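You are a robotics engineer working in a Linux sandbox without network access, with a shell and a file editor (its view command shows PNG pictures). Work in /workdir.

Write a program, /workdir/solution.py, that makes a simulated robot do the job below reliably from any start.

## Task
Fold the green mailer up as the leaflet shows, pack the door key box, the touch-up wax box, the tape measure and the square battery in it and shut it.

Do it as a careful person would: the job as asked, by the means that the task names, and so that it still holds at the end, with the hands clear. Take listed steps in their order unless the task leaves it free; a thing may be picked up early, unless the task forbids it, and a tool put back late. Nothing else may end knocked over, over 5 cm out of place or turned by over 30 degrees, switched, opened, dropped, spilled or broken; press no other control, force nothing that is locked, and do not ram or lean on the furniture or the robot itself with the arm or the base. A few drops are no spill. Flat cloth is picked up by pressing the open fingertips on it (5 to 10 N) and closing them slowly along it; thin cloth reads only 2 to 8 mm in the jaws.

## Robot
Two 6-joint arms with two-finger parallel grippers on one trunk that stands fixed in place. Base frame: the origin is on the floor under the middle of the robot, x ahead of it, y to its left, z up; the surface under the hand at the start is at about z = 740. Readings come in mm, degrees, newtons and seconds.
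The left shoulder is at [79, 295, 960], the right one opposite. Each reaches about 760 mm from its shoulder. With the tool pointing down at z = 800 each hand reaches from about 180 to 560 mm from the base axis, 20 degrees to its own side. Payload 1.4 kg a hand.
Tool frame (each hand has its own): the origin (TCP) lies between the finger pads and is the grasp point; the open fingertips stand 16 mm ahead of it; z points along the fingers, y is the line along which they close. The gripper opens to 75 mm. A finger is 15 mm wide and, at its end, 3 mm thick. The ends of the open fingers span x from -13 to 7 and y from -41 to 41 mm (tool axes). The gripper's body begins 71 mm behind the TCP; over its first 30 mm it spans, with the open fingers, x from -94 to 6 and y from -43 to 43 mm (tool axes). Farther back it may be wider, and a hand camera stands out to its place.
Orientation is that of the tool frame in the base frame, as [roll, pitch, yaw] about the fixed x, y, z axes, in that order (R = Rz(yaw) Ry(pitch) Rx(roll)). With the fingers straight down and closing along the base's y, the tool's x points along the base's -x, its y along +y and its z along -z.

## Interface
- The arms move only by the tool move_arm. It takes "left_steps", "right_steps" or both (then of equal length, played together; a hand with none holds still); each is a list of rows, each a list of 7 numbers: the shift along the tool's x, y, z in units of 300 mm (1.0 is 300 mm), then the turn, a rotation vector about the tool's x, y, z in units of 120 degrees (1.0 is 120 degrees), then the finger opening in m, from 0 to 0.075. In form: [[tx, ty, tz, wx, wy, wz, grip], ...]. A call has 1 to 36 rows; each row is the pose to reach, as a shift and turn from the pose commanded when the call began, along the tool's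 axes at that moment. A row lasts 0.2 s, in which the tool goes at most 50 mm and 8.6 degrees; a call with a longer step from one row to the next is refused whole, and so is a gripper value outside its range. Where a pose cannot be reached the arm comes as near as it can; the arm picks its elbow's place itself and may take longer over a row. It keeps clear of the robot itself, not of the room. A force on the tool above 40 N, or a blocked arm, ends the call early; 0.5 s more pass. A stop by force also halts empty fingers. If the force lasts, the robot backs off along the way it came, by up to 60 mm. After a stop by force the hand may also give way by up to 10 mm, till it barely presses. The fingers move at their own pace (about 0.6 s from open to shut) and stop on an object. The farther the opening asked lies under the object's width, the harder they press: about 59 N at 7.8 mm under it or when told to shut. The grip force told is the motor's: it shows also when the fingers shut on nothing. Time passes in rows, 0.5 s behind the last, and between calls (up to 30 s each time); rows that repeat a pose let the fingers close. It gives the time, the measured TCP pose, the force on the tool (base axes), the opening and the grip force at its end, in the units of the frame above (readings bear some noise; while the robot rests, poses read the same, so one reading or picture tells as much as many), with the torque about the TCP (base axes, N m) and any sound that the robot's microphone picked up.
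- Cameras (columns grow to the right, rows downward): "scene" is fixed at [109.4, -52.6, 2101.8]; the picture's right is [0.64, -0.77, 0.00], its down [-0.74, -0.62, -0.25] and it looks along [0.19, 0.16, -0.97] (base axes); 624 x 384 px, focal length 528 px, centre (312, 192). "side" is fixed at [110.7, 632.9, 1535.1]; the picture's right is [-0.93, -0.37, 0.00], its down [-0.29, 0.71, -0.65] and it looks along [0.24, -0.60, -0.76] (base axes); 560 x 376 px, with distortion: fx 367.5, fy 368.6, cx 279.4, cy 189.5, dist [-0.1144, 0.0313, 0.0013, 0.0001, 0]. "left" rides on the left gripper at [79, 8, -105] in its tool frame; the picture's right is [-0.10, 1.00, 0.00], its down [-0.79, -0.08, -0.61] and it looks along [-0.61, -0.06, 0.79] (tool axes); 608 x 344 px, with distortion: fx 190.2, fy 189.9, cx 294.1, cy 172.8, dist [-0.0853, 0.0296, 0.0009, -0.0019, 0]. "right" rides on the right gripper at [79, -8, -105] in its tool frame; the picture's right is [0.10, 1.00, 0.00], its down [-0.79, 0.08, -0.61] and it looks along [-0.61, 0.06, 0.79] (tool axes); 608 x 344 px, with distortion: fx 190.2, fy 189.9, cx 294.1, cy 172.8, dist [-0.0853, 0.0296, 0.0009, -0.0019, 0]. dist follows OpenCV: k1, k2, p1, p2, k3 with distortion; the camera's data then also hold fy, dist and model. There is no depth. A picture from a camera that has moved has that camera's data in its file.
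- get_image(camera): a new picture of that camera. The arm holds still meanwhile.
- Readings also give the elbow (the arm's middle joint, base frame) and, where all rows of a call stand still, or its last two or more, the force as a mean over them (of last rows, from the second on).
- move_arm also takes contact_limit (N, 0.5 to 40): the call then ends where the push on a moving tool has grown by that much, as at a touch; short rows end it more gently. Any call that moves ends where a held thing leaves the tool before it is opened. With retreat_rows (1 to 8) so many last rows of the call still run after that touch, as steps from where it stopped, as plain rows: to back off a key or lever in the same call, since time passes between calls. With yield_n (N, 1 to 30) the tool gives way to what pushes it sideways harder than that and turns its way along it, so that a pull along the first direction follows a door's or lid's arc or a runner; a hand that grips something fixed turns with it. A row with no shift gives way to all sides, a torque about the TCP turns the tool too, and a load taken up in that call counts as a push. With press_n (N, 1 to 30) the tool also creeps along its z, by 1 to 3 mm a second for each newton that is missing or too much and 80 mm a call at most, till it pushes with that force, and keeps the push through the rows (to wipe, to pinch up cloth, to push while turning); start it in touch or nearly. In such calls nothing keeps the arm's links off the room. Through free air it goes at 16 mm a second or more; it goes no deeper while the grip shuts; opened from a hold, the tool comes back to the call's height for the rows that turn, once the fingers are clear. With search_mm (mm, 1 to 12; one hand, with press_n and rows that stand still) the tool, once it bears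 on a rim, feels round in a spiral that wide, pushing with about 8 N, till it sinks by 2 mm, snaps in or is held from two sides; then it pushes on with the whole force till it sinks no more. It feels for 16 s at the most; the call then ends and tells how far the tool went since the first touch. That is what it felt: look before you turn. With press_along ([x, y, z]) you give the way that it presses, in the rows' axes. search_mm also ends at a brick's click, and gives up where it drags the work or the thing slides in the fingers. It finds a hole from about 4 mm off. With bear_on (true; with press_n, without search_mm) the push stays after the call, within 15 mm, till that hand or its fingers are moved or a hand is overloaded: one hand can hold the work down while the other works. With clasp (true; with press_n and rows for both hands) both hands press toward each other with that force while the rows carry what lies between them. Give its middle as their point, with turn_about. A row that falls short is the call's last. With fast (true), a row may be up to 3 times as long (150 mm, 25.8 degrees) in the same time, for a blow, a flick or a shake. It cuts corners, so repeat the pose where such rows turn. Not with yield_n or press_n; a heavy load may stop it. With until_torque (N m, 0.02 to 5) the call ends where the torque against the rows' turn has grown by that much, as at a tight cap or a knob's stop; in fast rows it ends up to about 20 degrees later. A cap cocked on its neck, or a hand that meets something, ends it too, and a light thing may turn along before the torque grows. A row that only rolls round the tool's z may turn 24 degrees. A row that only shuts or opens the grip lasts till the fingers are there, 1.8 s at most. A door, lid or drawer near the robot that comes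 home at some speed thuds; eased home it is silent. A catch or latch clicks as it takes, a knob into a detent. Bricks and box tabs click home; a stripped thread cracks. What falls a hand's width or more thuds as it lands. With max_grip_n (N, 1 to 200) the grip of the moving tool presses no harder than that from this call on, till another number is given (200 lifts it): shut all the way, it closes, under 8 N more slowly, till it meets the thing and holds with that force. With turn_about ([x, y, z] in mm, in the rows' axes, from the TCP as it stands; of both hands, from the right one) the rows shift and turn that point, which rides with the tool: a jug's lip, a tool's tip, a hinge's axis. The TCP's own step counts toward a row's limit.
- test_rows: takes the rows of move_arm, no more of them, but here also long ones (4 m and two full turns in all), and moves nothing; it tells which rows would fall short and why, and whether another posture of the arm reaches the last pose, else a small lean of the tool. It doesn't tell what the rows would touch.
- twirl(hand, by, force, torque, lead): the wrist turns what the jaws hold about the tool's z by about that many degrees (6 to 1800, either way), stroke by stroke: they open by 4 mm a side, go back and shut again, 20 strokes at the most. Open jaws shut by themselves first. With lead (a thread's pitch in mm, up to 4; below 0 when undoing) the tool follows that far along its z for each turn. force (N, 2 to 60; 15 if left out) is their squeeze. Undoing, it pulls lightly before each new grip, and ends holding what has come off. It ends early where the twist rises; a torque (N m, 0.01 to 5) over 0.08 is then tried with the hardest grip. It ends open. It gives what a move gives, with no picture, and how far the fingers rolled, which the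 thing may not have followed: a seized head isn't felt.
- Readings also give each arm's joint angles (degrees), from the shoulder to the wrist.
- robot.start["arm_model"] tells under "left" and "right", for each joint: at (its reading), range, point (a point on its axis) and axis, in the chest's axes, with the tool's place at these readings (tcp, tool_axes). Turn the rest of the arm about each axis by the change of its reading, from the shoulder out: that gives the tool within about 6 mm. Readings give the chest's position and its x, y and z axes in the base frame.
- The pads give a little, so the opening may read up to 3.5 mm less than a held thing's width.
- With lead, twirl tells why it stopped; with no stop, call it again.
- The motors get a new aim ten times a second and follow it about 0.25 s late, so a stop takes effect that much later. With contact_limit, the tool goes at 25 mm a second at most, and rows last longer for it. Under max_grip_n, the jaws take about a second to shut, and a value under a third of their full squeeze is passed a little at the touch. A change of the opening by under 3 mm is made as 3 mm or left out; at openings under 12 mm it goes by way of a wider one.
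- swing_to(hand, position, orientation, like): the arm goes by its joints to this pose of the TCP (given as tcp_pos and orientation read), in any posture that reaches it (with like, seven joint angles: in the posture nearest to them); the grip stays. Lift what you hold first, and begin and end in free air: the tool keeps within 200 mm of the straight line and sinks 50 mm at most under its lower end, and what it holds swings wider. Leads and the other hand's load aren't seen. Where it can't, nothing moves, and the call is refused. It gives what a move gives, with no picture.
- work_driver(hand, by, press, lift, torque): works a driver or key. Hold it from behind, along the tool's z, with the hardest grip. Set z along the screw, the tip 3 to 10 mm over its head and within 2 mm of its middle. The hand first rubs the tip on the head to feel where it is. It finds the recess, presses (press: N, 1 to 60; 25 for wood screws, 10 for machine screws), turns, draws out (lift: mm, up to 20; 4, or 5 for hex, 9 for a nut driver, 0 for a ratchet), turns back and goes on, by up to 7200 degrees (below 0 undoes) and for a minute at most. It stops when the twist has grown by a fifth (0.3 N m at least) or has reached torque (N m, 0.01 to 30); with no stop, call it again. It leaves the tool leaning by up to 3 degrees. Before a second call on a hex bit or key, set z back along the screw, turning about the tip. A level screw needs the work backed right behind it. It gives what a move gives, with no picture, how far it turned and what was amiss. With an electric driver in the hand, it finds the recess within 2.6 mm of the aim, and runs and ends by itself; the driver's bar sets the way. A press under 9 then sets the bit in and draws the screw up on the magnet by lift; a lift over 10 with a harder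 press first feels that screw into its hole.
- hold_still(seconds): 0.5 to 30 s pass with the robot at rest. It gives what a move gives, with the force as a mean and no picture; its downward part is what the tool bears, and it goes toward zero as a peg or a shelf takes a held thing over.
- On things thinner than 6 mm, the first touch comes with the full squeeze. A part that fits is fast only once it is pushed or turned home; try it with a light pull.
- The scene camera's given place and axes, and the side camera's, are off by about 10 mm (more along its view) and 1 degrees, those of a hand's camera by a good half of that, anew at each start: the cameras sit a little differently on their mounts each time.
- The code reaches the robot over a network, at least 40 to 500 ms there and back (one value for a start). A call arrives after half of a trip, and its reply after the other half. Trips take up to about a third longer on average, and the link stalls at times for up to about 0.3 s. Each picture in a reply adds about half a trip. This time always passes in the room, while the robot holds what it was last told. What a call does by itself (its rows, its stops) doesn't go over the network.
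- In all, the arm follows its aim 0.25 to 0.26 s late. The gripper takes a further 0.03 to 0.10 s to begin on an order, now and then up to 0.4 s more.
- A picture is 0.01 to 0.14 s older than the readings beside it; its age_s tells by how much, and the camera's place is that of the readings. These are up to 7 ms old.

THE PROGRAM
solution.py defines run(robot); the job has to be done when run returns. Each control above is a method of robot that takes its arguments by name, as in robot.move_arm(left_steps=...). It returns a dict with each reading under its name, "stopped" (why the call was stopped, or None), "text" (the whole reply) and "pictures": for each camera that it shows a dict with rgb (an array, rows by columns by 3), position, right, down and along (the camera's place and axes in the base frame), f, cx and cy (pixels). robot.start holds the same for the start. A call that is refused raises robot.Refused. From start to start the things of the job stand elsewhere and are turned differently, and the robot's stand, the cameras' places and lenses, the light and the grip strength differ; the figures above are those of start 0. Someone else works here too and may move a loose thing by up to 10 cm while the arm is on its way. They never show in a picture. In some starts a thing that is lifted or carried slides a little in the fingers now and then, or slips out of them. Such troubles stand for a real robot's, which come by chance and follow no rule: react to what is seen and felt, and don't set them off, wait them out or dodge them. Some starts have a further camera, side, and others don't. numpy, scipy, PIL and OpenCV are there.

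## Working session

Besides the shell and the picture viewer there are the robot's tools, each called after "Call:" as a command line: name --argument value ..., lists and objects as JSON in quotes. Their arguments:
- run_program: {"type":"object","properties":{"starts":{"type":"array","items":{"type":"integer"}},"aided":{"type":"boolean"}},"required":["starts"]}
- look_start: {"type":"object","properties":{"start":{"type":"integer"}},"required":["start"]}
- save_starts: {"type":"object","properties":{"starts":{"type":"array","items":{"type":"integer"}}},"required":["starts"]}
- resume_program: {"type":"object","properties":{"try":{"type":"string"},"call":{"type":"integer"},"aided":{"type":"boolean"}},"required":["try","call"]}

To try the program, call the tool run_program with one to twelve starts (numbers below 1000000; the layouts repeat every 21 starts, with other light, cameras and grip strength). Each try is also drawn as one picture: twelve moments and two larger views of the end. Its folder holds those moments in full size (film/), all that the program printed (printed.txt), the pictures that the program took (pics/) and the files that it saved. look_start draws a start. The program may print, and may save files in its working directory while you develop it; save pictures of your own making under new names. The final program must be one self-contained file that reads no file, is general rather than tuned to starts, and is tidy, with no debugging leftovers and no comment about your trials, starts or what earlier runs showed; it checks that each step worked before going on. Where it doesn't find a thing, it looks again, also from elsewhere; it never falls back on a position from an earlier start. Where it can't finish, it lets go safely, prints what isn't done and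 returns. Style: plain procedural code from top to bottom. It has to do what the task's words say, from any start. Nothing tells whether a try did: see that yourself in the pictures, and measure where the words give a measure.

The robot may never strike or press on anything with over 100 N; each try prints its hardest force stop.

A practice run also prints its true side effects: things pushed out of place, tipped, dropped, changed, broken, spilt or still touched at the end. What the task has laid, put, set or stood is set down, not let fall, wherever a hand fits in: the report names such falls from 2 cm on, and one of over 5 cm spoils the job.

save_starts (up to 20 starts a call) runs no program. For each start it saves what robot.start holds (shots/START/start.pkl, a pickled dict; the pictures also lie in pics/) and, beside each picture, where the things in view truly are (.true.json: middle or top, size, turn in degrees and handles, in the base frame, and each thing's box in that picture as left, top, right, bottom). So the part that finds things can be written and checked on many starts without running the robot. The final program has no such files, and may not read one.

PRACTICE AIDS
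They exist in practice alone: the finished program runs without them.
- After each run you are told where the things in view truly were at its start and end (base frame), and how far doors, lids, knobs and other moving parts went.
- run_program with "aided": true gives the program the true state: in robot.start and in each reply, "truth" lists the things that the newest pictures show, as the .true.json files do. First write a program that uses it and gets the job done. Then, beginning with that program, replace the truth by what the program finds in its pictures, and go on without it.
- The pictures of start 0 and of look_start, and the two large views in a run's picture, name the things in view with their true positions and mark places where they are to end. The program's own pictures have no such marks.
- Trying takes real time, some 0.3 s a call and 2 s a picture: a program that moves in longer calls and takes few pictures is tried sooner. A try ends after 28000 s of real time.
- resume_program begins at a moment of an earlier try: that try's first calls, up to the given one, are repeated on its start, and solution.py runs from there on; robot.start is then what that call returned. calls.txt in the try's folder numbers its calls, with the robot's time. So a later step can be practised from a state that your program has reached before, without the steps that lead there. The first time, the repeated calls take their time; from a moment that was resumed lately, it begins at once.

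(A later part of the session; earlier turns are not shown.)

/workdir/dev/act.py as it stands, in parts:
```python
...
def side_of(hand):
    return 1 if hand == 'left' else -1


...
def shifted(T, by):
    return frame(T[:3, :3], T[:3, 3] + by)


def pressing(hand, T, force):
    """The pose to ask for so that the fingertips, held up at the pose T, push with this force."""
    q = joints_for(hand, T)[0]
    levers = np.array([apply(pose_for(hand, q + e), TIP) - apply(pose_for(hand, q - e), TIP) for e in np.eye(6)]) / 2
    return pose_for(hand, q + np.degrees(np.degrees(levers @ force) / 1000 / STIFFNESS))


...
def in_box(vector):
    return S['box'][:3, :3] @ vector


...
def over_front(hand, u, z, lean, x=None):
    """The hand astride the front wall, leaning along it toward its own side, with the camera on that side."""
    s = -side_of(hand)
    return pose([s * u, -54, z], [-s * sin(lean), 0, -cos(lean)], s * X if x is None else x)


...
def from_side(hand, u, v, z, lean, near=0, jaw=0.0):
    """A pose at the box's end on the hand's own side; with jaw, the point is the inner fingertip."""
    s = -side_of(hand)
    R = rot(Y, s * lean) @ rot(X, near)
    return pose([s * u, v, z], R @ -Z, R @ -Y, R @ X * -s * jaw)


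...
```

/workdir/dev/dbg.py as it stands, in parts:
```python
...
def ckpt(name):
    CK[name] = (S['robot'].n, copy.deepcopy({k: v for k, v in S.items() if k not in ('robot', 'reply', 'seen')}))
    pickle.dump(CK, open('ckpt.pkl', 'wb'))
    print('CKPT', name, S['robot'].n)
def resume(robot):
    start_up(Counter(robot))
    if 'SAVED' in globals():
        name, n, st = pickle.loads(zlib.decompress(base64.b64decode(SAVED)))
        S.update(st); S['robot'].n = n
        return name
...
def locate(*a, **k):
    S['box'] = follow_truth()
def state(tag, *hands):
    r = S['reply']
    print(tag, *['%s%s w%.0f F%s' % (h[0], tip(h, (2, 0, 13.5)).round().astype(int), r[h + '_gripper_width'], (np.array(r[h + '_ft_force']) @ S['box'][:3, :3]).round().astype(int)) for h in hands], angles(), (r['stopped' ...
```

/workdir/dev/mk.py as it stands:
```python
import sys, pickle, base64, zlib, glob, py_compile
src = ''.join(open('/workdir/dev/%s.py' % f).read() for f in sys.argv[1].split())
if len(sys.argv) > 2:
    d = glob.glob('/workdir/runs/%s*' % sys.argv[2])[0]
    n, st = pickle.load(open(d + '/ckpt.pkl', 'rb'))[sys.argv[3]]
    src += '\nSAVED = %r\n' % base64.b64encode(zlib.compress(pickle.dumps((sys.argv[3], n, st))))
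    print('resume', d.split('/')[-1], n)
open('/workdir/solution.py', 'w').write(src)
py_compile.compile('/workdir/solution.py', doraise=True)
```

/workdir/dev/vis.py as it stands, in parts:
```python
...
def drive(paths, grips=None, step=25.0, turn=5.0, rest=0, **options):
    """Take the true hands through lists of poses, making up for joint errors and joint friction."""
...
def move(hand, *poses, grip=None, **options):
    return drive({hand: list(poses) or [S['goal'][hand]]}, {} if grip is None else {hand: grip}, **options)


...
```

```bash
cd /workdir; cat runs/028_start11/printed.txt | cut -c1-230 | head -60
```

```text
lifted r[241 -31  23] w0 F[-3 -4  3] l[-49 -53  67] w3 F[ 0 -1 -4] box(423,-8,14;-92,13) BW=79 FW=76 LBE=85 LFE=94 RFE=89 
under r[199 -32   1] w0 F[ 5  6 -4] box(423,-2,14;-91,12) BW=78 FW=78 LBE=85 LFE=94 RFE=89 ROW=1 
down r[178 -16  53] w0 F[ 2 -2 -5] l[-55 -54  38] w3 F[-1  0 15] box(427,-3,1;-90,0) FW=90 LBE=85 LFE=94 RBE=89 RFE=89 RIW=8 ROW=26 RWT=9 
rolled r[77 -6 29] w19 F[ 5 -5  4] box(427,-3,0;-90,0) BW=78 FW=90 LBE=85 LFE=94 RBE=89 RFE=89 RIW=103 ROW=89 RWT=59 
CKPT rolled 109
raised r[ 85 -12  43] w18 F[-2  0 -6] box(425,-4,2;-91,2) FW=92 LBE=85 LFE=94 RBE=89 RFE=90 RIW=104 ROW=89 RWT=54 
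pinched r[ 88 -13  43] w10 F[-1 -1 -7] box(425,-5,3;-92,2) FW=92 LBE=85 LFE=94 RBE=90 RFE=90 RIW=121 ROW=90 RWT=54 
lean -10 r[ 88 -15  41] w10 F[ 9 -3  6] box(425,-6,2;-91,2) FW=92 LBE=85 LFE=94 RBE=90 RFE=90 RIW=121 ROW=90 RWT=59 
lean -18 r[ 88 -14  41] w12 F[10 -4  6] box(426,-6,2;-91,2) FW=92 LBE=85 LFE=94 RBE=90 RFE=90 RIW=120 ROW=90 RWT=60 
lean -25 r[ 88 -13  40] w14 F[12 -4  6] box(427,-5,2;-90,1) FW=92 LBE=85 LFE=94 RBE=90 RFE=90 RIW=120 ROW=90 RWT=60 
open r[ 87 -11  48] w20 F[-5  4 -1] box(427,-5,1;-91,0) FW=90 LBE=85 LFE=94 RBE=89 RFE=89 RIW=106 ROW=89 RWT=48 
raised r[ 87 -10  47] w18 F[-4  4  0] box(427,-5,1;-91,0) FW=90 LBE=85 LFE=94 RBE=89 RFE=89 RIW=103 ROW=88 RWT=50 
pinched r[ 88 -10  47] w9 F[-1 -1  3] box(427,-5,1;-91,0) FW=90 LBE=85 LFE=94 RBE=90 RFE=90 RIW=121 ROW=90 RWT=54 
lean -10 r[ 87 -13  45] w9 F[ 7 -4  8] box(427,-5,0;-91,0) FW=90 LBE=85 LFE=94 RBE=90 RFE=90 RIW=118 ROW=90 RWT=62 
lean -18 r[ 87 -13  44] w11 F[ 9 -4  8] box(427,-5,0;-91,0) FW=90 LBE=85 LFE=94 RBE=90 RFE=90 RIW=116 ROW=90 RWT=64 
lean -25 r[ 87 -13  44] w13 F[10 -6  9] box(427,-5,0;-91,0) FW=90 LBE=85 LFE=94 RBE=90 RFE=90 RIW=116 ROW=90 RWT=63 
open r[ 87 -11  43] w20 F[-6  5 -2] box(427,-5,1;-91,0) FW=90 LBE=85 LFE=94 RBE=89 RFE=89 RIW=110 ROW=89 RWT=51 
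raised r[ 88 -11  51] w18 F[-4  6 -2] box(427,-6,1;-91,0) FW=90 LBE=85 LFE=94 RBE=89 RFE=89 RIW=101 ROW=88 RWT=47 
pinched r[ 89 -10  51] w9 F[-3  1  0] box(427,-6,1;-91,0) FW=90 LBE=85 LFE=94 RBE=90 RFE=90 RIW=122 ROW=90 RWT=51 
lean -10 r[ 87 -13  48] w9 F[ 8 -4  6] box(427,-6,0;-91,0) FW=90 LBE=85 LFE=94 RBE=90 RFE=90 RIW=119 ROW=90 RWT=60 
lean -18 r[ 87 -13  48] w10 F[ 8 -4  7] box(427,-6,1;-91,0) FW=90 LBE=85 LFE=94 RBE=90 RFE=90 RIW=114 ROW=90 RWT=66 
lean -25 r[ 87 -13  48] w12 F[10 -5  7] box(427,-6,0;-91,0) FW=90 LBE=85 LFE=94 RBE=90 RFE=90 RIW=114 ROW=90 RWT=66 
open r[ 87 -12  51] w20 F[-5  4 -2] box(427,-6,1;-91,0) FW=89 LBE=85 LFE=94 RBE=89 RFE=89 RIW=104 ROW=88 RWT=46 
raised r[ 88 -12  51] w18 F[-4  3  0] box(427,-6,1;-91,0) FW=89 LBE=85 LFE=94 RBE=89 RFE=89 RIW=101 ROW=88 RWT=48 
pinched r[ 89 -12  49] w9 F[ 2 -6  2] box(427,-6,1;-91,0) FW=89 LBE=85 LFE=94 RBE=90 RFE=90 RIW=122 ROW=90 RWT=52 
lean -10 r[ 87 -14  48] w9 F[ 7 -5  9] box(427,-6,0;-91,0) FW=89 LBE=85 LFE=94 RBE=90 RFE=90 RIW=118 ROW=90 RWT=61 
lean -18 r[ 87 -14  48] w10 F[ 8 -4  8] box(427,-6,0;-91,0) FW=89 LBE=85 LFE=94 RBE=90 RFE=90 RIW=114 ROW=90 RWT=66 
lean -25 r[ 87 -14  47] w12 F[ 9 -5  9] box(427,-6,0;-91,0) FW=89 LBE=85 LFE=94 RBE=90 RFE=90 RIW=114 ROW=90 RWT=66 
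open r[ 87 -11  47] w20 F[-5  4 -2] box(427,-6,1;-91,0) FW=89 LBE=85 LFE=94 RBE=89 RFE=89 RIW=108 ROW=89 RWT=48 
off r[200 -15 128] w30 F[-1 -6 -1] box(427,-6,1;-91,0) BW=81 FW=89 LBE=85 LFE=94 RIW=73 RWT=36 
CKPT side1 134
front held r[ 51 -54  40] w2 F[ 0  1 14] box(434,-10,0;-91,0) BW=78 FW=91 LFE=94 RBE=82 RFE=89 RIW=75 ROW=43 RWT=36 
CKPT swapped 142
lifted l[-240  -29   25] w0 F[ 4 -6  3] r[ 53 -54  69] w2 F[-1  0 -4] box(431,-14,13;-90,13) BW=77 FW=79 RBE=82 RFE=89 RIW=73 ROW=43 RWT=36 
under l[-198  -31    4] w0 F[-4  5 -4] box(431,-14,14;-90,13) FW=79 LFE=94 RBE=82 RFE=89 RIW=73 ROW=43 RWT=36 
down l[-178  -14   54] w0 F[-1 -1 -4] r[ 53 -57  40] w2 F[ 0 -3 16] box(436,-15,0;-91,0) FW=91 LFE=94 LIW=8 LOW=23 LWT=9 RBE=82 RFE=89 RIW=73 ROW=41 RWT=36 
rolled l[-76  -5  31] w20 F[ 0 -1  1] box(436,-15,0;-91,0) FW=91 LBE=89 LFE=92 LIW=106 LOW=89 LWT=55 RFE=89 RIW=73 ROW=41 RWT=36 stopped in row 8 (left hand): the held thing left the tool; 
CKPT rolled2 147
raised l[-90 -12  40] w18 F[ 1  0 -6] box(431,-6,5;-90,2) FW=92 LBE=89 LFE=92 LIW=109 LOW=89 LWT=54 RFE=89 RIW=73 ROW=41 RWT=36 
pinched l[-96 -15  39] w10 F[ 1 -2 -8] box(430,-2,5;-90,2) FW=92 LBE=90 LFE=90 LIW=122 LOW=90 LWT=56 RFE=89 RIW=73 ROW=41 RWT=36 
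lean -10 l[-90 -11  40] w9 F[-9 -6  5] box(434,-9,5;-91,3) FW=92 LBE=90 LFE=90 LIW=120 LOW=90 LWT=59 RFE=89 RIW=73 ROW=41 RWT=36 
lean -18 l[-88  -8  47] w11 F[-12  -6   9] box(436,-10,9;-92,6) FW=92 LBE=90 LFE=90 LIW=120 LOW=90 LWT=60 RFE=89 RIW=73 ROW=41 RWT=36 
lean -25 l[-89  -7  47] w15 F[-11  -3  10] box(436,-11,9;-92,6) FW=92 LBE=90 LFE=90 LIW=119 LOW=90 LWT=60 RFE=89 RIW=73 ROW=41 RWT=36 
open l[-87 -10  46] w20 F[ 5  6 -3] box(435,-11,4;-90,2) FW=90 LBE=89 LFE=90 LIW=112 LOW=90 LWT=51 RFE=89 RIW=73 ROW=41 RWT=36 
raised l[-86  -9  45] w18 F[ 4  4 -1] box(436,-11,4;-91,2) FW=90 LBE=89 LFE=90 LIW=109 LOW=89 LWT=52 RFE=89 RIW=73 ROW=41 RWT=36 
pinched l[-90 -11  43] w10 F[3 2 0] box(435,-10,3;-90,1) FW=91 LBE=90 LFE=90 LIW=120 LOW=90 LWT=58 RFE=89 RIW=73 ROW=41 RWT=36 
lean -10 l[-84 -10  38] w10 F[-8 -5  6] box(437,-18,1;-91,0) FW=91 LBE=90 LFE=90 LIW=118 LOW=90 LWT=61 RFE=89 RIW=73 ROW=41 RWT=36 
lean -18 l[-82  -7  41] w12 F[-10  -6   7] box(439,-19,3;-92,1) FW=91 LBE=90 LFE=90 LIW=117 LOW=90 LWT=63 RFE=89 RIW=73 ROW=41 RWT=36 
lean -25 l[-83  -7  41] w16 F[-12  -6   9] box(439,-19,3;-92,1) FW=91 LBE=90 LFE=90 LIW=116 LOW=90 LWT=63 RFE=89 RIW=73 ROW=41 RWT=36 
open l[-86 -10  42] w20 F[ 5  6 -2] box(437,-14,3;-91,1) FW=90 LBE=89 LFE=90 LIW=114 LOW=90 LWT=53 RFE=89 RIW=73 ROW=42 RWT=36 
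raised l[-86 -11  48] w17 F[ 4  6 -2] box(436,-11,4;-91,2) FW=90 LBE=89 LFE=90 LIW=109 LOW=89 LWT=51 RFE=89 RIW=72 ROW=42 RWT=36 
pinched l[-92 -11  46] w9 F[6 5 0] box(437,-8,4;-90,1) FW=91 LBE=90 LFE=90 LIW=121 LOW=90 LWT=57 RFE=89 RIW=72 ROW=42 RWT=36 
lean -10 l[-85 -11  44] w10 F[-8 -5  5] box(437,-16,2;-91,1) FW=91 LBE=90 LFE=90 LIW=117 LOW=90 LWT=62 RFE=89 RIW=72 ROW=42 RWT=36 
lean -18 l[-84 -10  45] w12 F[-9 -4  7] box(439,-17,3;-92,2) FW=91 LBE=90 LFE=90 LIW=115 LOW=90 LWT=64 RFE=89 RIW=72 ROW=42 RWT=36 
lean -25 l[-84 -10  45] w14 F[-11  -5   7] box(439,-17,3;-92,2) FW=91 LBE=90 LFE=90 LIW=115 LOW=90 LWT=65 RFE=89 RIW=72 ROW=42 RWT=36 
open l[-86 -11  48] w19 F[ 5  4 -1] box(437,-13,3;-91,2) FW=90 LBE=89 LFE=90 LIW=113 LOW=90 LWT=51 RFE=89 RIW=72 ROW=42 RWT=36 
raised l[-85 -10  48] w18 F[ 4  4 -1] box(438,-14,3;-91,1) FW=90 LBE=89 LFE=90 LIW=106 LOW=89 LWT=51 RFE=89 RIW=72 ROW=42 RWT=36 
pinched l[-89 -10  46] w9 F[ 5  4 -1] box(439,-12,2;-91,0) FW=90 LBE=90 LFE=90 LIW=120 LOW=90 LWT=58 RFE=89 RIW=72 ROW=42 RWT=36 
lean -10 l[-84 -11  43] w10 F[-8 -5  7] box(439,-18,1;-91,0) FW=90 LBE=90 LFE=90 LIW=116 LOW=90 LWT=64 RFE=89 RIW=72 ROW=42 RWT=36 
lean -18 l[-82  -9  42] w12 F[-9 -4  8] box(440,-20,1;-92,0) FW=90 LBE=90 LFE=90 LIW=114 LOW=90 LWT=66 RFE=89 RIW=72 ROW=42 RWT=36 
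```

View /workdir/runs/028_start11/film.png

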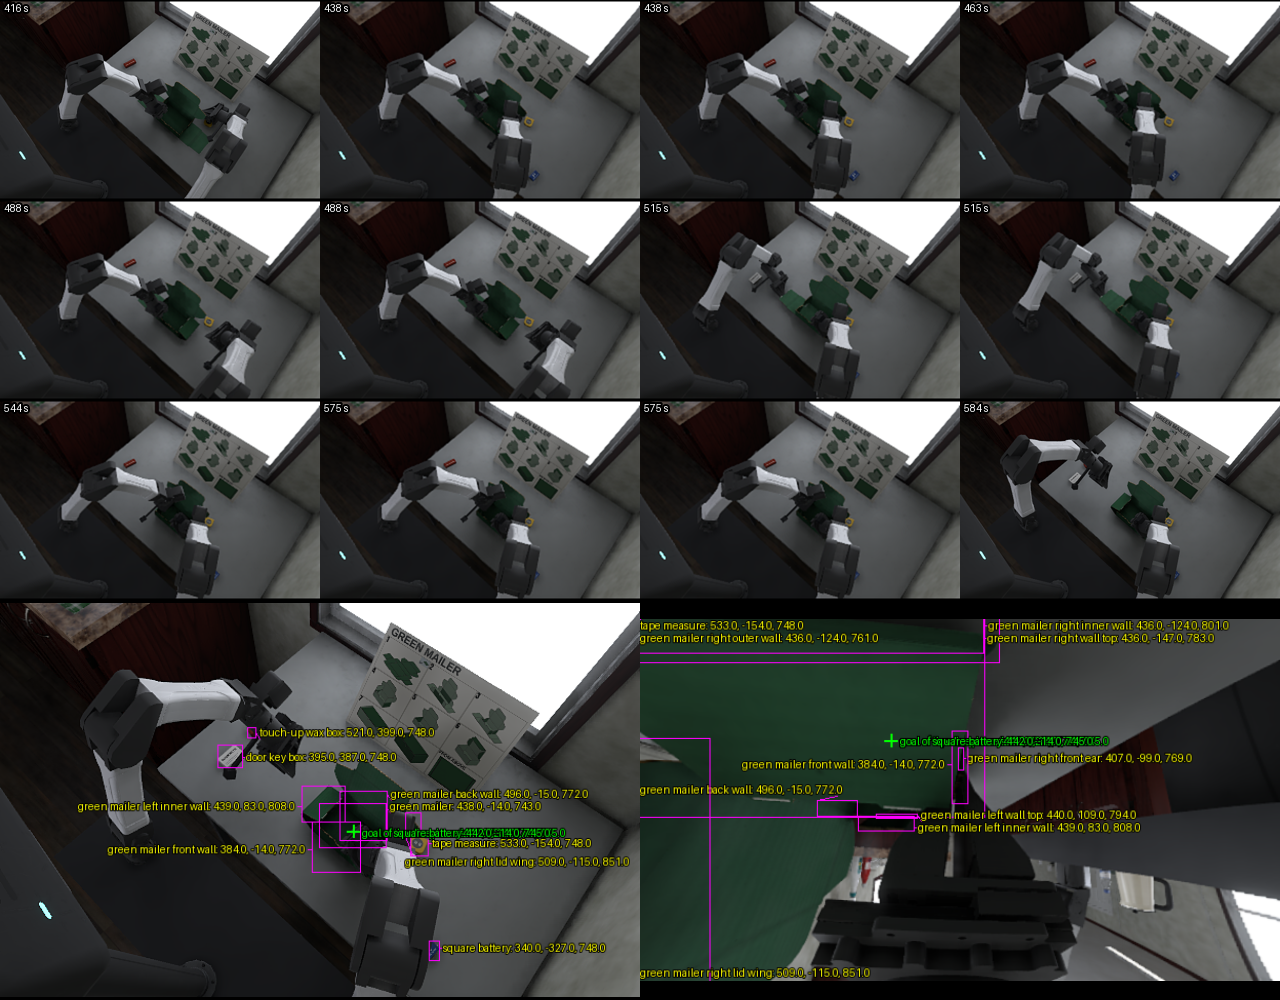

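```bash
cd /workdir; cat dev/e9.py; cat dev/e8.py; cat runs/027_start11/printed.txt | cut -c1-230 | head -40; echo; cat runs/026_start11/printed.txt | cut -c1-230 | head -40
```

```text
def run(robot):
    at = resume(robot)
    h = 'right'
    locate()
    for z in (44, 50):
        move(h, grip=14, rest=2)
        move(h, from_side(h, 85, -5, z, 0, 25), step=4, rest=1); state('raised', h)
        move(h, grip=0, rest=3); state('pinched', h)
        for lean in (-10, -20, -30):
            move(h, pressing(h, from_side(h, 85, -5, z, lean, 25), -8 * Z), step=4, turn=3, rest=1); state('lean %d' % lean, h)
        move(h, grip=24, rest=3); state('open', h)
        move(h, from_side(h, 85, -5, z, 0, 25), step=4, turn=3); state('back', h)

def run(robot):
    resume(robot)
    rng = np.random.default_rng(1)
    drive({'left': [frame(DOWN, [300, 400, 950])], 'right': [frame(DOWN, [380, -200, 900])]})
    out = []
    def rand(h, lo, hi, lean):
        s = 1 if h == 'left' else -1
        while True:
            p = rng.uniform(lo, hi) * [1, s, 1]
            a = rng.uniform(0, 360); l = rng.uniform(0, lean)
            T = frame(rot([cos(a), sin(a), 0], l) @ rot(Z, rng.uniform(0, 360)) @ DOWN, p)
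            if joints_for(h, T)[1] > 3: return T
    for i in range(500):
        T = rand('right', [200, -100, 745], [450, 450, 830], 70)
        out.append(('body', T, None, test('right', T)['text']))
    drive({'left': [frame(DOWN, [400, 150, 900])], 'right': [frame(DOWN, [400, -150, 900])]})
    for i in range(700):
        L = rand('left', [380, -30, 745], [520, 110, 830], 50)
        R = rand('right', [380, -30, 745], [520, 110, 830], 50)
        k = {}
        for h, T in (('left', L), ('right', R)):
            M = inv(S['cmd'][h]) @ T
            k[h + '_steps'] = [[*map(float, M[:3, 3] / 300), *map(float, turn_of(M) / 120), 0.075]]
        try:
            out.append(('pair', R, L, S['robot'].test_rows(**k)['text']))
        except robot.Refused as e:
            out.append(('pair', R, L, 'REFUSED ' + str(e)))
    pickle.dump(out, open('tests.pkl', 'wb'))
raised r[85 -9 35] w14 F[ 0 -1 -6] box(424,-1,2;-90,1) FW=92 LBE=85 LFE=94 RBE=89 RFE=90 RIW=107 ROW=90 RWT=64 
pinched r[88 -9 36] w8 F[ 0 -2 -2] box(424,-2,2;-91,1) FW=91 LBE=85 LFE=94 RBE=90 RFE=90 RIW=114 ROW=90 RWT=66 
lean -10 r[ 85 -13  34] w10 F[ 9 -2  5] box(424,-2,1;-91,0) FW=91 LBE=85 LFE=94 RBE=90 RFE=90 RIW=110 ROW=90 RWT=70 
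lean -20 r[ 87 -12  33] w14 F[12 -4  7] box(424,-2,1;-90,1) FW=91 LBE=85 LFE=94 RBE=90 RFE=90 RIW=107 ROW=90 RWT=73 
lean -30 r[ 87 -12  33] w15 F[12 -4  8] box(424,-2,1;-90,1) FW=91 LBE=85 LFE=94 RBE=90 RFE=90 RIW=107 ROW=90 RWT=73  SHORT the arm would meet the other arm; short by 5.0 mm and 4.0 degrees
open r[ 87 -14  27] w24 F[ 5 -4  4] box(424,-2,1;-91,0) FW=91 LBE=85 LFE=94 RBE=90 RFE=90 RIW=108 ROW=90 RWT=67 
back r[ 87 -10  45] w24 F[-4  3 -2] box(424,-2,1;-91,0) FW=90 LBE=85 LFE=94 RBE=89 RFE=89 RIW=92 ROW=88 RWT=58 
raised r[ 88 -10  47] w14 F[-2  0 -5] box(424,-2,1;-91,0) FW=91 LBE=85 LFE=94 RBE=89 RFE=89 RIW=103 ROW=89 RWT=60 
pinched r[ 89 -11  47] w10 F[-1 -3 -1] box(424,-3,1;-91,1) FW=91 LBE=85 LFE=94 RBE=90 RFE=90 RIW=112 ROW=90 RWT=63 
lean -10 r[ 87 -13  44] w9 F[ 2 -2  7] box(424,-3,1;-91,0) FW=90 LBE=85 LFE=94 RBE=90 RFE=90 RIW=110 ROW=90 RWT=70 
lean -20 r[ 86 -13  44] w10 F[ 9 -5  8] box(424,-3,0;-91,0) FW=90 LBE=85 LFE=94 RBE=90 RFE=90 RIW=101 ROW=90 RWT=79 
lean -30 r[ 87 -13  43] w13 F[ 9 -4  9] box(424,-3,0;-91,0) FW=90 LBE=85 LFE=94 RBE=90 RFE=90 RIW=100 ROW=90 RWT=80  heard: click, click
open r[ 89 -20  29] w24 F[0 0 2] box(424,-3,1;-91,0) FW=90 LBE=85 LFE=94 RBE=90 RFE=90 RIW=101 ROW=90 RWT=78 
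back r[ 95 -13  46] w24 F[-4  5 -2] box(424,-3,1;-91,0) FW=90 LBE=85 LFE=94 RBE=90 RFE=90 RIW=102 ROW=90 RWT=77 

lifted r[241 -12  22] w0 F[-3 -5  3] l[-49 -53  65] w3 F[ 0 -1 -4] box(423,-8,13;-92,12) BW=79 FW=77 LBE=85 LFE=94 RFE=89 
under r[196 -12   0] w0 F[ 5  5 -4] box(422,6,12;-90,9) BW=78 FW=82 LBE=85 LFE=94 RFE=89 ROW=2 
down r[178 -12  53] w0 F[ 3  5 -5] l[-57 -56  38] w3 F[-2 -1 16] box(424,-1,1;-90,0) FW=90 LBE=85 LFE=94 RBE=89 RFE=89 RIW=8 ROW=24 RWT=9 
rolled r[ 89 -14  61] w66 F[4 1 1] box(424,-1,1;-90,0) FW=90 LBE=85 LFE=94 RBE=90 RFE=90 RIW=12 ROW=90 RWT=15 
CKPT rolled 108
84 80 r[ 76 -11  51] w72 F[ 2  4 -2] box(424,-1,1;-90,0) FW=90 LBE=85 LFE=94 RBE=92 RFE=90 RIW=17 ROW=90 RWT=48 
72 95 r[ 84 -10  52] w72 F[-1  4 -2] box(424,-1,1;-90,0) FW=90 LBE=85 LFE=94 RBE=92 RFE=90 RIW=14 ROW=90 RWT=46 
66 110 r[86 -8 50] w69 F[ 0 -4  4] box(424,-1,0;-90,0) FW=90 LBE=85 LFE=94 RBE=92 RFE=90 RIW=14 ROW=90 RWT=48 
66 125 r[84 -8 45] w60 F[ 1 -2 -1] box(424,-1,0;-90,0) FW=90 LBE=85 LFE=94 RBE=94 RFE=90 RIW=17 ROW=90 RWT=63 
68 140 r[77 -5 44] w46 F[ 0 -1  0] box(424,-1,0;-90,0) FW=90 LBE=85 LFE=94 RBE=99 RFE=90 RIW=19 ROW=90 RWT=78 
78 150 r[77 -3 37] w35 F[ 2 -1  0] box(424,-1,0;-90,0) FW=90 LBE=85 LFE=94 RBE=96 RFE=90 RIW=58 ROW=90 RWT=73 
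88 160 r[78 -4 29] w25 F[ 4 -4  3] box(424,-1,1;-90,0) FW=90 LBE=85 LFE=94 RBE=89 RFE=89 RIW=83 ROW=88 RWT=72 
91 170 r[81 -4 27] w18 F[ 3 -5  4] box(424,-1,0;-90,0) FW=90 LBE=85 LFE=94 RBE=89 RFE=89 RIW=96 ROW=89 RWT=71 
91 180 r[84 -4 26] w12 F[ 5 -3  4] box(424,-1,0;-90,0) FW=90 LBE=85 LFE=94 RBE=90 RFE=90 RIW=104 ROW=90 RWT=71 
pinched r[84 -4 26] w9 F[2 0 6] box(424,-1,0;-90,0) FW=90 LBE=85 LFE=94 RBE=90 RFE=90 RIW=111 ROW=90 RWT=69 
CKPT pinched 118
open r[79 -8 25] w30 F[0 1 3] box(424,-1,1;-90,0) BW=82 FW=90 LBE=85 LFE=94 RBE=89 RFE=89 RIW=95 ROW=88 RWT=62 
CKPT side1 119
```

```bash
cd /workdir; cat dev/pre.py dev/view.py dev/clear.py; cat tmp/p4.py; ls runs/028_start11 runs/028_start11/film
```

```text
for f in 'base cam model vis dbg act clear view'.split(): exec(open('/workdir/dev/%s.py'%f).read())

def grid(lo, hi, d=6):
    ax = [np.linspace(a, b, max(2, int((b - a) / d) + 1)) for a, b in zip(lo, hi)]
    P = np.stack(np.meshgrid(*ax, indexing='ij'), -1).reshape(-1, 3)
    return P[((P == lo) | (P == hi)).any(1)]
def finger_points():
    out = []
    for z in np.arange(13.5, -70, -3):
        x0 = np.interp(-z, [-13.5, 0, 30, 45, 52], [-3, -16, -35, -60, -88]); t = np.interp(-z, [-13.5, 14, 50], [3, 7, 21])
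        out += [(x, y, z) for x in np.linspace(x0, 8, int((8 - x0) / 4) + 2) for y in (0, t * (1 if x > -40 else 0.6))]
    return np.array(out)
FP = finger_points(); BODY = grid([-94, -43, -101], [7, 43, -71]); CAMP = np.vstack([grid([68, -16, -132], [102, 16, -100]), grid([0, -8, -124], [70, 8, -108])])
BALL = np.random.default_rng(0).normal(size=(60, 3)); BALL /= np.linalg.norm(BALL, axis=1)[:, None]
def hand_parts(h, T, w):
    P, m = spheres(h, T, w)
    d = {'f+': apply(T, FP + [0, w / 2, 0]), 'f-': apply(T, (FP + [0, w / 2, 0]) * [1, -1, 1]), 'body': apply(T, BODY), 'cam': apply(T, CAMP)}
    for i in [3] + list(range(14, len(SPH))): d['w%d' % i] = P[i] + BALL * SPH_R[i]
    return d
def panel_gap(P, F, shape):
    q = apply(inv(F), P); A = np.array(shape, float); Bb = np.roll(A, -1, 0); E = Bb - A
    t = np.clip(((q[:, None, :2] - A) * E).sum(2) / np.maximum((E * E).sum(1), 1e-9), 0, 1)
    d = np.linalg.norm(q[:, None, :2] - A - t[..., None] * E, axis=2).min(1)
    cross = ((A[:, 1] > q[:, None, 1]) != (Bb[:, 1] > q[:, None, 1])) & (q[:, None, 0] < A[:, 0] + (q[:, None, 1] - A[:, 1]) * E[:, 0] / np.where(E[:, 1] == 0, 1e-9, E[:, 1]))
    d[cross.sum(1) % 2 == 1] = 0
    return np.hypot(d, np.maximum(np.abs(q[:, 2] - CARD / 2) - CARD / 2, 0)).min()
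from scipy.spatial import cKDTree
def check(tag, folds, box=None, near=10, **hands):
    box = S['box'] if box is None else box
    F = panel_frames(folds); out = []; parts = {}
    for h, (T, w) in hands.items():
        P, m = spheres(h, T, w); parts[h] = d = hand_parts(h, T, w)
        out.append('%s m%.0f slab%.0f' % (h[0].upper(), m, body_gap(P)))
        for k, P in d.items():
            g = {n: panel_gap(P, box @ F[n], PANELS[n][3]) for n in PANELS}; g['table'] = P[:, 2].min() - TABLE
            out += ['%s~%s %.0f' % (k, short(n), x) for n, x in g.items() if x < near]
    if len(parts) == 2:
        t = cKDTree(np.vstack(list(parts['left'].values())))
        g, k = min((t.query(P)[0].min(), k) for k, P in parts['right'].items())
        out.append('pair %.0f(%s)' % (g, k))
    print(tag, '|', ', '.join(out))
    SHOTS.append((tag, F, box, parts))
SHOTS = []
def render(views=((-1, -0.15, 0.35), (0.01, 0, 1)), pick=None, cols=6, size=300, scale=0.55):
    tiles = []
    for tag, F, box, parts in (SHOTS if pick is None else [SHOTS[i] for i in pick]):
        for v in views:
            R = aim(-unit(v), np.cross(-unit(v), Z) if abs(v[2]) < 0.9 else -Y); c = box[:3, 3] + 90 * Z
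            im = np.full((size, size, 3), 255, np.uint8); items = []
            for n in PANELS: items.append((apply(box @ F[n], [(*p, 1.5) for p in PANELS[n][3]]), (90, 190, 90), False))
            for h, d in parts.items():
                for k, P in d.items(): items.append((P, (220, 140, 90) if h == 'left' else (90, 120, 230), True))
            for P, col, hull in sorted(items, key=lambda i: -((i[0] - c) @ R)[:, 2].mean()):
                px = np.round(((P - c) @ R)[:, :2] * scale + size / 2).astype(np.int32)
                px = cv2.convexHull(px) if hull else px
                o = im.copy(); cv2.fillPoly(o, [px], col); im = cv2.addWeighted(o, .6, im, .4, 0); cv2.polylines(im, [px], True, (40, 40, 40), 1, cv2.LINE_AA)
            cv2.putText(im, tag, (3, 14), 0, .45, (0, 0, 0)); tiles.append(im)
    tiles += [0 * tiles[0]] * (-len(tiles) % cols)
    cv2.imwrite('/workdir/tmp/m.png', np.vstack([np.hstack(tiles[i:i + cols]) for i in range(0, len(tiles), cols)]))

SPH = [(0, [82, 0, -116], 16), (0, [31, 0, -120], 10), (0, [-42, 0, -91], 25), (0, [-45, 0, -115], 25), (0, [-9, 28, -80], 16), (0, [-9, -28, -80], 16), (0, [-82, 30, -83], 15), (0, [-82, -30, -83], 15),
       (0, [-9, 47, -33], 10), (0, [-9, -47, -33], 10), (0, [0, 39, 2], 6), (0, [0, -39, 2], 6), (0, [-50, 40, -55], 11), (0, [-50, -40, -55], 11),
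       (1, [5, 0, 0], 28), (2, [77, 0, 83], 33), (2, [75, 0, 40], 28), (2, [7, 0, -5], 33), (2, [37, 0, 29], 18), (3, [-62, 0, 4], 29), (3, [-120, 0, 0], 30), (3, [-180, 0, 0], 30)]
SPH_R = np.array([s[2] for s in SPH], float)
def spheres(hand, T, w=75):
    side = 1 if hand == 'left' else -1
    q, m = joints_for(hand, T)
    A = rot(Z, -side * q[0]); base = np.array([60, 300 * side, 960.])
    upper, fore, wrist = rot(Y, q[1]), rot(Y, q[1] + q[2] - 90), rot(Y, q[1] + q[2] + q[3] - 90)
    j5 = A @ (20 * X + upper @ [0, 0, 264.0]) + base + A @ fore @ [245, 0, 60]
    L = [T, frame(A @ wrist @ rot(Z, side * (q[4] - 90)), j5 + A @ wrist @ [74, 0, 0]), frame(A @ wrist, j5), frame(A @ fore, j5)]
    return np.array([apply(L[l], np.array(p, float) - (Y * np.sign(p[1]) * (75 - w) / 2 if 8 <= i < 14 else 0)) for i, (l, p, r) in enumerate(SPH)]), m
def body_gap(P):
    return (np.hypot(np.maximum(P[:, 0] - 171, 0), np.maximum(np.maximum(P[:, 2] - 864, 779 - P[:, 2]), 0)) - SPH_R).min()
def pair_gap(P, Q):
    return (np.linalg.norm(P[:, None] - Q[None], axis=2) - SPH_R[:, None] - SPH_R).min()
def gaps(L, R, wl=75, wr=75):
    (P, a), (Q, b) = spheres('left', L, wl), spheres('right', R, wr)
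    return 'margin %.0f %.0f body %.0f %.0f pair %.0f' % (a, b, body_gap(P), body_gap(Q), pair_gap(P, Q))
exec(open('/workdir/dev/pre.py').read())
S['box']=box_frame([424,0,-90])
W={'front':86,'back':85}
for s in ('right ','left '):
    W.update({s+'front ear':90,s+'back ear':90,s+'outer':90,s+'top':80,s+'inner':100})
L=(over_front('left',50,38,38),3)
for r in WING_COURSE:
    check('w%d'%r[0],{**W,'right wing':max(r[0],0)},left=L,right=(on_wing('right',*r),0),near=12)
W.update({'right wing':90,'left wing':90})
for lid,t in ((0,0),(-5,30),(-8,60),(-10,80),(-10,95),(-10,110)):
    check('t%d'%t,{**W,'lid':lid,'tuck':t},right=(holding_tuck('right',lid,t),3),near=12)
    print(joints_for('right',holding_tuck('right',lid,t))[0])
render(views=((-0.3,-1,0.2),),cols=6)
runs/028_start11:
calls.txt
ckpt.pkl
film
film.png
printed.txt
solution.py

runs/028_start11/film:
00_416s.png
01_438s.png
02_438s.png
03_463s.png
04_488s.png
05_488s.png
06_515s.png
07_515s.png
08_544s.png
09_575s.png
10_575s.png
11_584s.png
```

```bash
cd /workdir; python3 - <<'EOF'
import re
s=open('dev/dbg.py').read()
s+='''
_log = open('log.txt', 'a')
def note(*a):
    print(*a, file=_log, flush=True)
'''
s=s.replace("    print(tag, *['%s%s w%.0f","    note(tag, *['%s%s w%.0f").replace("    print('CKPT', name","    note('CKPT', name")
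s=s.replace("_log = open('log.txt', 'a')\ndef note(*a):\n    print(*a, file=_log, flush=True)","def note(*a):\n    with open('log.txt', 'a') as f: print(*a, file=f)")
open('dev/dbg.py','w').write(s)
EOF
cat > dev/e10.py <<'EOF'


def run(robot):
    at = resume(robot)
    hand, holder = 'right', 'left'
    locate()
    if at == 'pushed':
        above = over_front(holder, 50, 38, 38)
        drive({holder: [above, shifted(above, 32 * Z)], hand: [from_side(hand, 240, -28, 60, 55), from_side(hand, 240, -28, 25, 60)]}, {hand: 0}, step=15); state('lifted', hand, holder)
        move(hand, from_side(hand, 230, -28, 6, 60), from_side(hand, 196, -28, 6, 60), step=10); state('under', hand)
        drive({holder: [shifted(above, 28 * Z), above, pressing(holder, above, -12 * Z)],
               hand: [from_side(hand, 192, -25, 30, 60), from_side(hand, 186, -20, 42, 60), from_side(hand, 160, -15, 44, 60)]}, step=8); state('down', hand, holder)
        ckpt('entered')
    locate()
    s = -side_of(hand)
    for u, z, lean, near, w, fin, fdown in ((125, 44, 60, 5, 0, 2, 0), (100, 47, 60, 10, 12, 3, 0), (89, 48, 58, 15, 24, 5, 0), (89, 50, 45, 20, 24, 6, 4), (89, 51, 32, 25, 24, 5, 9), (89, 50, 25, 25, 24, 4, 12),
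                          (89, 45, 22, 25, 23, 3, 12), (89, 40, 20, 25, 22, 3, 10), (89, 30, 12, 25, 18, 3, 7), (89, 22, 4, 25, 14, 2, 5), (89, 16, 0, 25, 11, 2, 5), (89, 14, -3, 25, 9, 2, 5)):
        T = from_side(hand, u, -8, z, lean, near, -w / 2)
        move(hand, pressing(hand, T, in_box([-s * fin, 0, -fdown])), grip=w, step=6, turn=3); state('%d %d %d' % (u, z, lean), hand)
    move(hand, grip=30, rest=2); state('open', hand)
    move(hand, from_side(hand, 85, -5, 60, 0, 25), from_side(hand, 100, -20, 100, 10, 25), from_side(hand, 190, -20, 130, 30, 15), grip=30); state('off', hand)
EOF
python3 dev/mk.py "base cam model vis dbg act e10" 024 pushed
```

```text
resume 024_start11 104
```

Call:
resume_program --try "024_start11" --call 104 --aided true

```text
start 11: the program ran to its end; ended at 454 s after 17 calls; force stops 1, the hardest at 40 N; side effects: welcome box front is still touched; picture: runs/029_start11/film.png
truly, at the start (base frame, mm): green mailer middle [469.0, 137.0, 741.0], turned 179.0 degrees; door key box middle [395.0, 387.0, 748.0], turned 0.0 degrees; green mailer inside top [469.0, 133.0, 743.0], turned 179.0 degrees; touch-up wax box middle [521.0, 399.0, 748.0], turned 165.0 degrees; tape measure middle [532.0, -152.0, 748.0], turned 99.0 degrees; square battery middle [340.0, -327.0, 748.0], turned -6.0 degrees; green mailer right front ear middle [362.0, 221.0, 741.0], turned to -0.0 degrees (shut 90.0, open 0.0); green mailer right inner wall middle [287.0, 140.0, 741.0], turned to 0.0 degrees (shut 90.0, open 0.0); green mailer right wall top middle [319.0, 140.0, 741.0], turned to 0.0 degrees (shut 90.0, open 0.0); green mailer right outer wall middle [351.0, 139.0, 741.0], turned to 0.0 degrees (shut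 90.0, open 0.0); green mailer front wall middle [471.0, 219.0, 741.0], turned to -0.0 degrees (shut 90.0, open 0.0); green mailer right back ear middle [358.0, 57.0, 741.0], turned to 0.0 degrees (shut 90.0, open 0.0); green mailer back wall middle [467.0, 53.0, 741.0], turned to 0.0 degrees (shut 90.0, open 0.0); green mailer left front ear middle [579.0, 216.0, 741.0], turned to -0.0 degrees (shut 90.0, open 0.0); green mailer right lid wing middle [367.0, -26.0, 742.0], turned to -0.0 degrees (shut 90.0, open 0.0); green mailer left outer wall middle [586.0, 134.0, 741.0], turned to -0.0 degrees (shut 90.0, open 0.0)
truly, at the end (base frame, mm): green mailer middle [430.0, 8.0, 742.0], turned -89.0 degrees; door key box middle [395.0, 387.0, 748.0], turned 0.0 degrees; green mailer inside top [434.0, 8.0, 743.0], turned -89.0 degrees; touch-up wax box middle [521.0, 399.0, 748.0], turned 165.0 degrees; tape measure middle [533.0, -154.0, 748.0], turned 103.0 degrees; square battery middle [340.0, -327.0, 748.0], turned -6.0 degrees; green mailer left front ear middle [398.0, 90.0, 769.0], turned to 94.4 degrees (shut 90.0, open 0.0); green mailer front wall middle [376.0, 7.0, 770.0], turned to 90.0 degrees (shut 90.0, open 0.0); green mailer left outer wall middle [428.0, 125.0, 742.0], turned to 0.2 degrees (shut 90.0, open 0.0); green mailer left back ear middle [466.0, 96.0, 774.0], turned to 84.7 degrees (shut 90.0, open 0.0); green mailer right inner wall middle [433.0, -132.0, 819.0], turned to 1.4 degrees (shut 90.0, open 0.0); green mailer left wall top middle [427.0, 158.0, 742.0], turned to 0.9 degrees (shut 90.0, open 0.0); green mailer right wall top middle [433.0, -118.0, 791.0], turned to 11.9 degrees (shut 90.0, open 0.0); green mailer back wall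 middle [491.0, 9.0, 770.0], turned to 76.5 degrees (shut 90.0, open 0.0); green mailer left inner wall middle [427.0, 189.0, 742.0], turned to 0.1 degrees (shut 90.0, open 0.0); green mailer right front ear middle [402.0, -78.0, 769.0], turned to 89.2 degrees (shut 90.0, open 0.0)
truly, parts that move: green mailer right front ear turns from 90 (shut) to 0 (open) degrees: -0 at the start, -0 to 116.5 on the way, 89.2 at the end; green mailer right inner wall turns from 90 (shut) to 0 (open) degrees: 0 at the start, 0 to 9.4 on the way, 1.4 at the end; green mailer right wall top turns from 90 (shut) to 0 (open) degrees: 0 at the start, -0.1 to 28.2 on the way, 11.9 at the end; green mailer right outer wall turns from 90 (shut) to 0 (open) degrees: 0 at the start, 0 to 91.3 on the way, 91.3 at the end; green mailer front wall turns from 90 (shut) to 0 (open) degrees: -0 at the start, -0 to 90 on the way, 90 at the end; green mailer right back ear turns from 90 (shut) to 0 (open) degrees: 0 at the start, 0 to 94.4 on the way, 94.4 at the end; green mailer back wall turns from 90 (shut) to 0 (open) degrees: 0 at the start, 0 to 82.4 on the way, 76.5 at the end; green mailer left front ear turns from 90 (shut) to 0 (open) degrees: -0 at the start, -0 to 94.5 on the way, 94.4 at the end
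```

```bash
cd /workdir; cat runs/029*/log.txt | cut -c1-200
```

```text
lifted r[241 -31  23] w0 F[-3 -4  3] l[-49 -53  67] w3 F[ 0 -1 -4] box(423,-8,14;-92,13) BW=79 FW=76 LBE=85 LFE=94 RFE=89 
under r[199 -32   1] w0 F[ 5  6 -4] box(423,-2,14;-91,12) BW=78 FW=78 LBE=85 LFE=94 RFE=89 ROW=1 
down r[169 -15  39] w0 F[ 5  2 -3] l[-56 -54  38] w3 F[-2  0 16] box(427,-2,0;-90,0) FW=90 LBE=85 LFE=94 RBE=89 RFE=89 RIW=9 ROW=21 RWT=11 
CKPT entered 107
125 44 60 r[127 -14  42] w0 F[ 5  5 -2] box(427,-1,0;-90,0) FW=90 LBE=85 LFE=94 RBE=89 RFE=89 RIW=1 ROW=52 RWT=1 
100 47 60 r[ 95 -13  50] w12 F[ 3  5 -4] box(427,-1,1;-90,0) FW=90 LBE=85 LFE=94 RBE=90 RFE=90 RIW=1 ROW=90 RWT=1 
89 48 58 r[ 95 -13  47] w23 F[11  5 -5] box(428,0,1;-90,0) FW=90 LBE=85 LFE=94 RBE=93 RFE=111 RIW=1 ROW=91 RWT=1 
89 50 45 r[ 96 -11  50] w23 F[12  3  2] box(429,1,0;-89,0) FW=90 LBE=85 LFE=94 RBE=94 RFE=113 RIW=1 ROW=91 RWT=1 
89 51 32 r[ 97 -12  52] w24 F[12  3 12] box(429,1,0;-89,0) FW=90 LBE=85 LFE=94 RBE=94 RFE=114 RIW=1 ROW=91 RWT=1 
89 50 25 r[ 97 -11  53] w24 F[14 -4 18] box(429,1,0;-89,0) FW=90 LBE=85 LFE=94 RBE=94 RFE=114 RIW=1 ROW=91 RWT=1 
89 45 22 r[ 97 -11  53] w24 F[14 -6 22] box(429,1,0;-89,0) FW=90 LBE=85 LFE=94 RBE=94 RFE=114 RIW=1 ROW=91 RWT=1 
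89 40 20 r[ 97 -11  53] w23 F[15 -8 23] box(429,1,0;-89,0) FW=90 LBE=85 LFE=94 RBE=94 RFE=114 RIW=1 ROW=91 RWT=1 
89 30 12 r[100 -11  39] w18 F[-2  3 -2] box(428,1,1;-89,0) FW=90 LBE=85 LFE=94 RBE=91 RFE=96 RIW=6 ROW=90 RWT=6 stopped in row 3 (right hand): the force on the tool passed 
89 22 4 r[ 98 -11  33] w14 F[10 -4 11] box(428,2,0;-90,0) FW=90 LBE=85 LFE=94 RBE=94 RFE=110 RIW=5 ROW=91 RWT=17 
89 16 0 r[ 98 -10  30] w10 F[12 -5 12] box(428,2,0;-90,0) FW=90 LBE=85 LFE=94 RBE=94 RFE=112 RIW=4 ROW=91 RWT=22 
89 14 -3 r[98 -9 30] w8 F[13 -5 12] box(429,3,0;-90,0) FW=90 LBE=85 LFE=94 RBE=94 RFE=113 RIW=3 ROW=91 RWT=26 
open r[104  -7  31] w29 F[13 -5 14] box(430,8,0;-89,0) FW=90 LBE=85 LFE=94 RBE=94 RFE=116 RIW=2 ROW=91 RWT=28 
off r[191 -15 135] w30 F[-1 -5  1] box(430,8,1;-89,0) BW=76 FW=90 LBE=85 LFE=94 RFE=89 RIW=1 RWT=12 
```

```bash
cd /workdir; python3 - <<'EOF'
s=open('dev/e10.py').read()
a=s.index("((125, 44"); b=s.index(":\n        T = from_side")
s=s[:a]+"""((135, 44, 60, 5, 0, 2, 0), (125, 46, 60, 10, 36, 2, 0), (105, 50, 58, 15, 38, 4, 0), (90, 50, 55, 20, 38, 6, 1), (89, 50, 45, 20, 35, 6, 4), (89, 51, 32, 25, 30, 5, 7), (89, 50, 25, 25, 28, 4, 9),
                          (89, 44, 22, 25, 26, 3, 9), (89, 38, 20, 25, 23, 3, 8), (89, 30, 12, 25, 18, 3, 7), (89, 22, 4, 25, 14, 2, 5), (89, 16, 0, 25, 11, 2, 5), (89, 14, -3, 25, 9, 2, 5))"""+s[b:]
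open('dev/e10.py','w').write(s)
EOF
python3 dev/mk.py "base cam model vis dbg act e10" 029 entered
```

```text
resume 029_start11 107
```

Call:
resume_program --try "029_start11" --call 107 --aided true

```text
start 11: the program ran to its end; ended at 457 s after 15 calls; force stops 0; side effects: welcome box front is still touched; picture: runs/030_start11/film.png
truly, at the start (base frame, mm): green mailer middle [469.0, 137.0, 741.0], turned 179.0 degrees; door key box middle [395.0, 387.0, 748.0], turned 0.0 degrees; green mailer inside top [469.0, 133.0, 743.0], turned 179.0 degrees; touch-up wax box middle [521.0, 399.0, 748.0], turned 165.0 degrees; tape measure middle [532.0, -152.0, 748.0], turned 99.0 degrees; square battery middle [340.0, -327.0, 748.0], turned -6.0 degrees; green mailer right front ear middle [362.0, 221.0, 741.0], turned to -0.0 degrees (shut 90.0, open 0.0); green mailer right inner wall middle [287.0, 140.0, 741.0], turned to 0.0 degrees (shut 90.0, open 0.0); green mailer right wall top middle [319.0, 140.0, 741.0], turned to 0.0 degrees (shut 90.0, open 0.0); green mailer right outer wall middle [351.0, 139.0, 741.0], turned to 0.0 degrees (shut 90.0, open 0.0); green mailer front wall middle [471.0, 219.0, 741.0], turned to -0.0 degrees (shut 90.0, open 0.0); green mailer right back ear middle [358.0, 57.0, 741.0], turned to 0.0 degrees (shut 90.0, open 0.0); green mailer back wall middle [467.0, 53.0, 741.0], turned to 0.0 degrees (shut 90.0, open 0.0); green mailer left front ear middle [579.0, 216.0, 741.0], turned to -0.0 degrees (shut 90.0, open 0.0); green mailer right lid wing middle [367.0, -26.0, 742.0], turned to -0.0 degrees (shut 90.0, open 0.0); green mailer left outer wall middle [586.0, 134.0, 741.0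], turned to -0.0 degrees (shut 90.0, open 0.0)
truly, at the end (base frame, mm): green mailer middle [428.0, -4.0, 744.0], turned -90.0 degrees; door key box middle [395.0, 387.0, 748.0], turned 0.0 degrees; green mailer inside top [432.0, -4.0, 745.0], turned -90.0 degrees; touch-up wax box middle [521.0, 399.0, 748.0], turned 165.0 degrees; tape measure middle [533.0, -154.0, 748.0], turned 103.0 degrees; square battery middle [340.0, -327.0, 748.0], turned -6.0 degrees; green mailer left front ear middle [398.0, 80.0, 770.0], turned to 94.4 degrees (shut 90.0, open 0.0); green mailer front wall middle [374.0, -3.0, 772.0], turned to 89.5 degrees (shut 90.0, open 0.0); green mailer left outer wall middle [429.0, 114.0, 742.0], turned to 1.3 degrees (shut 90.0, open 0.0); green mailer left back ear middle [464.0, 84.0, 773.0], turned to 84.7 degrees (shut 90.0, open 0.0); green mailer right wall top middle [427.0, -127.0, 796.0], turned to 36.1 degrees (shut 90.0, open 0.0); green mailer left wall top middle [429.0, 146.0, 742.0], turned to 0.9 degrees (shut 90.0, open 0.0); green mailer right inner wall middle [427.0, -100.0, 810.0], turned to 68.3 degrees (shut 90.0, open 0.0); green mailer back wall middle [487.0, -3.0, 772.0], turned to 79.6 degrees (shut 90.0, open 0.0); green mailer right lid wing middle [501.0, -100.0, 855.0], turned to 0.2 degrees (shut 90.0, open 0.0); green mailer left inner wall middle [429.0, 178.0, 742.0], turned to 0.1 degrees (shut 90.0, open 0.0)
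truly, parts that move: green mailer right front ear turns from 90 (shut) to 0 (open) degrees: -0 at the start, -0 to 110.8 on the way, 89.5 at the end; green mailer right inner wall turns from 90 (shut) to 0 (open) degrees: 0 at the start, 0 to 120.6 on the way, 68.3 at the end; green mailer right wall top turns from 90 (shut) to 0 (open) degrees: 0 at the start, -0.1 to 71.1 on the way, 36.1 at the end; green mailer right outer wall turns from 90 (shut) to 0 (open) degrees: 0 at the start, 0 to 91.1 on the way, 89.6 at the end; green mailer front wall turns from 90 (shut) to 0 (open) degrees: -0 at the start, -0 to 89.8 on the way, 89.5 at the end; green mailer right back ear turns from 90 (shut) to 0 (open) degrees: 0 at the start, 0 to 99.8 on the way, 89.4 at the end; green mailer back wall turns from 90 (shut) to 0 (open) degrees: 0 at the start, 0 to 82.4 on the way, 79.6 at the end; green mailer left front ear turns from 90 (shut) to 0 (open) degrees: -0 at the start, -0 to 94.5 on the way, 94.4 at the end
```

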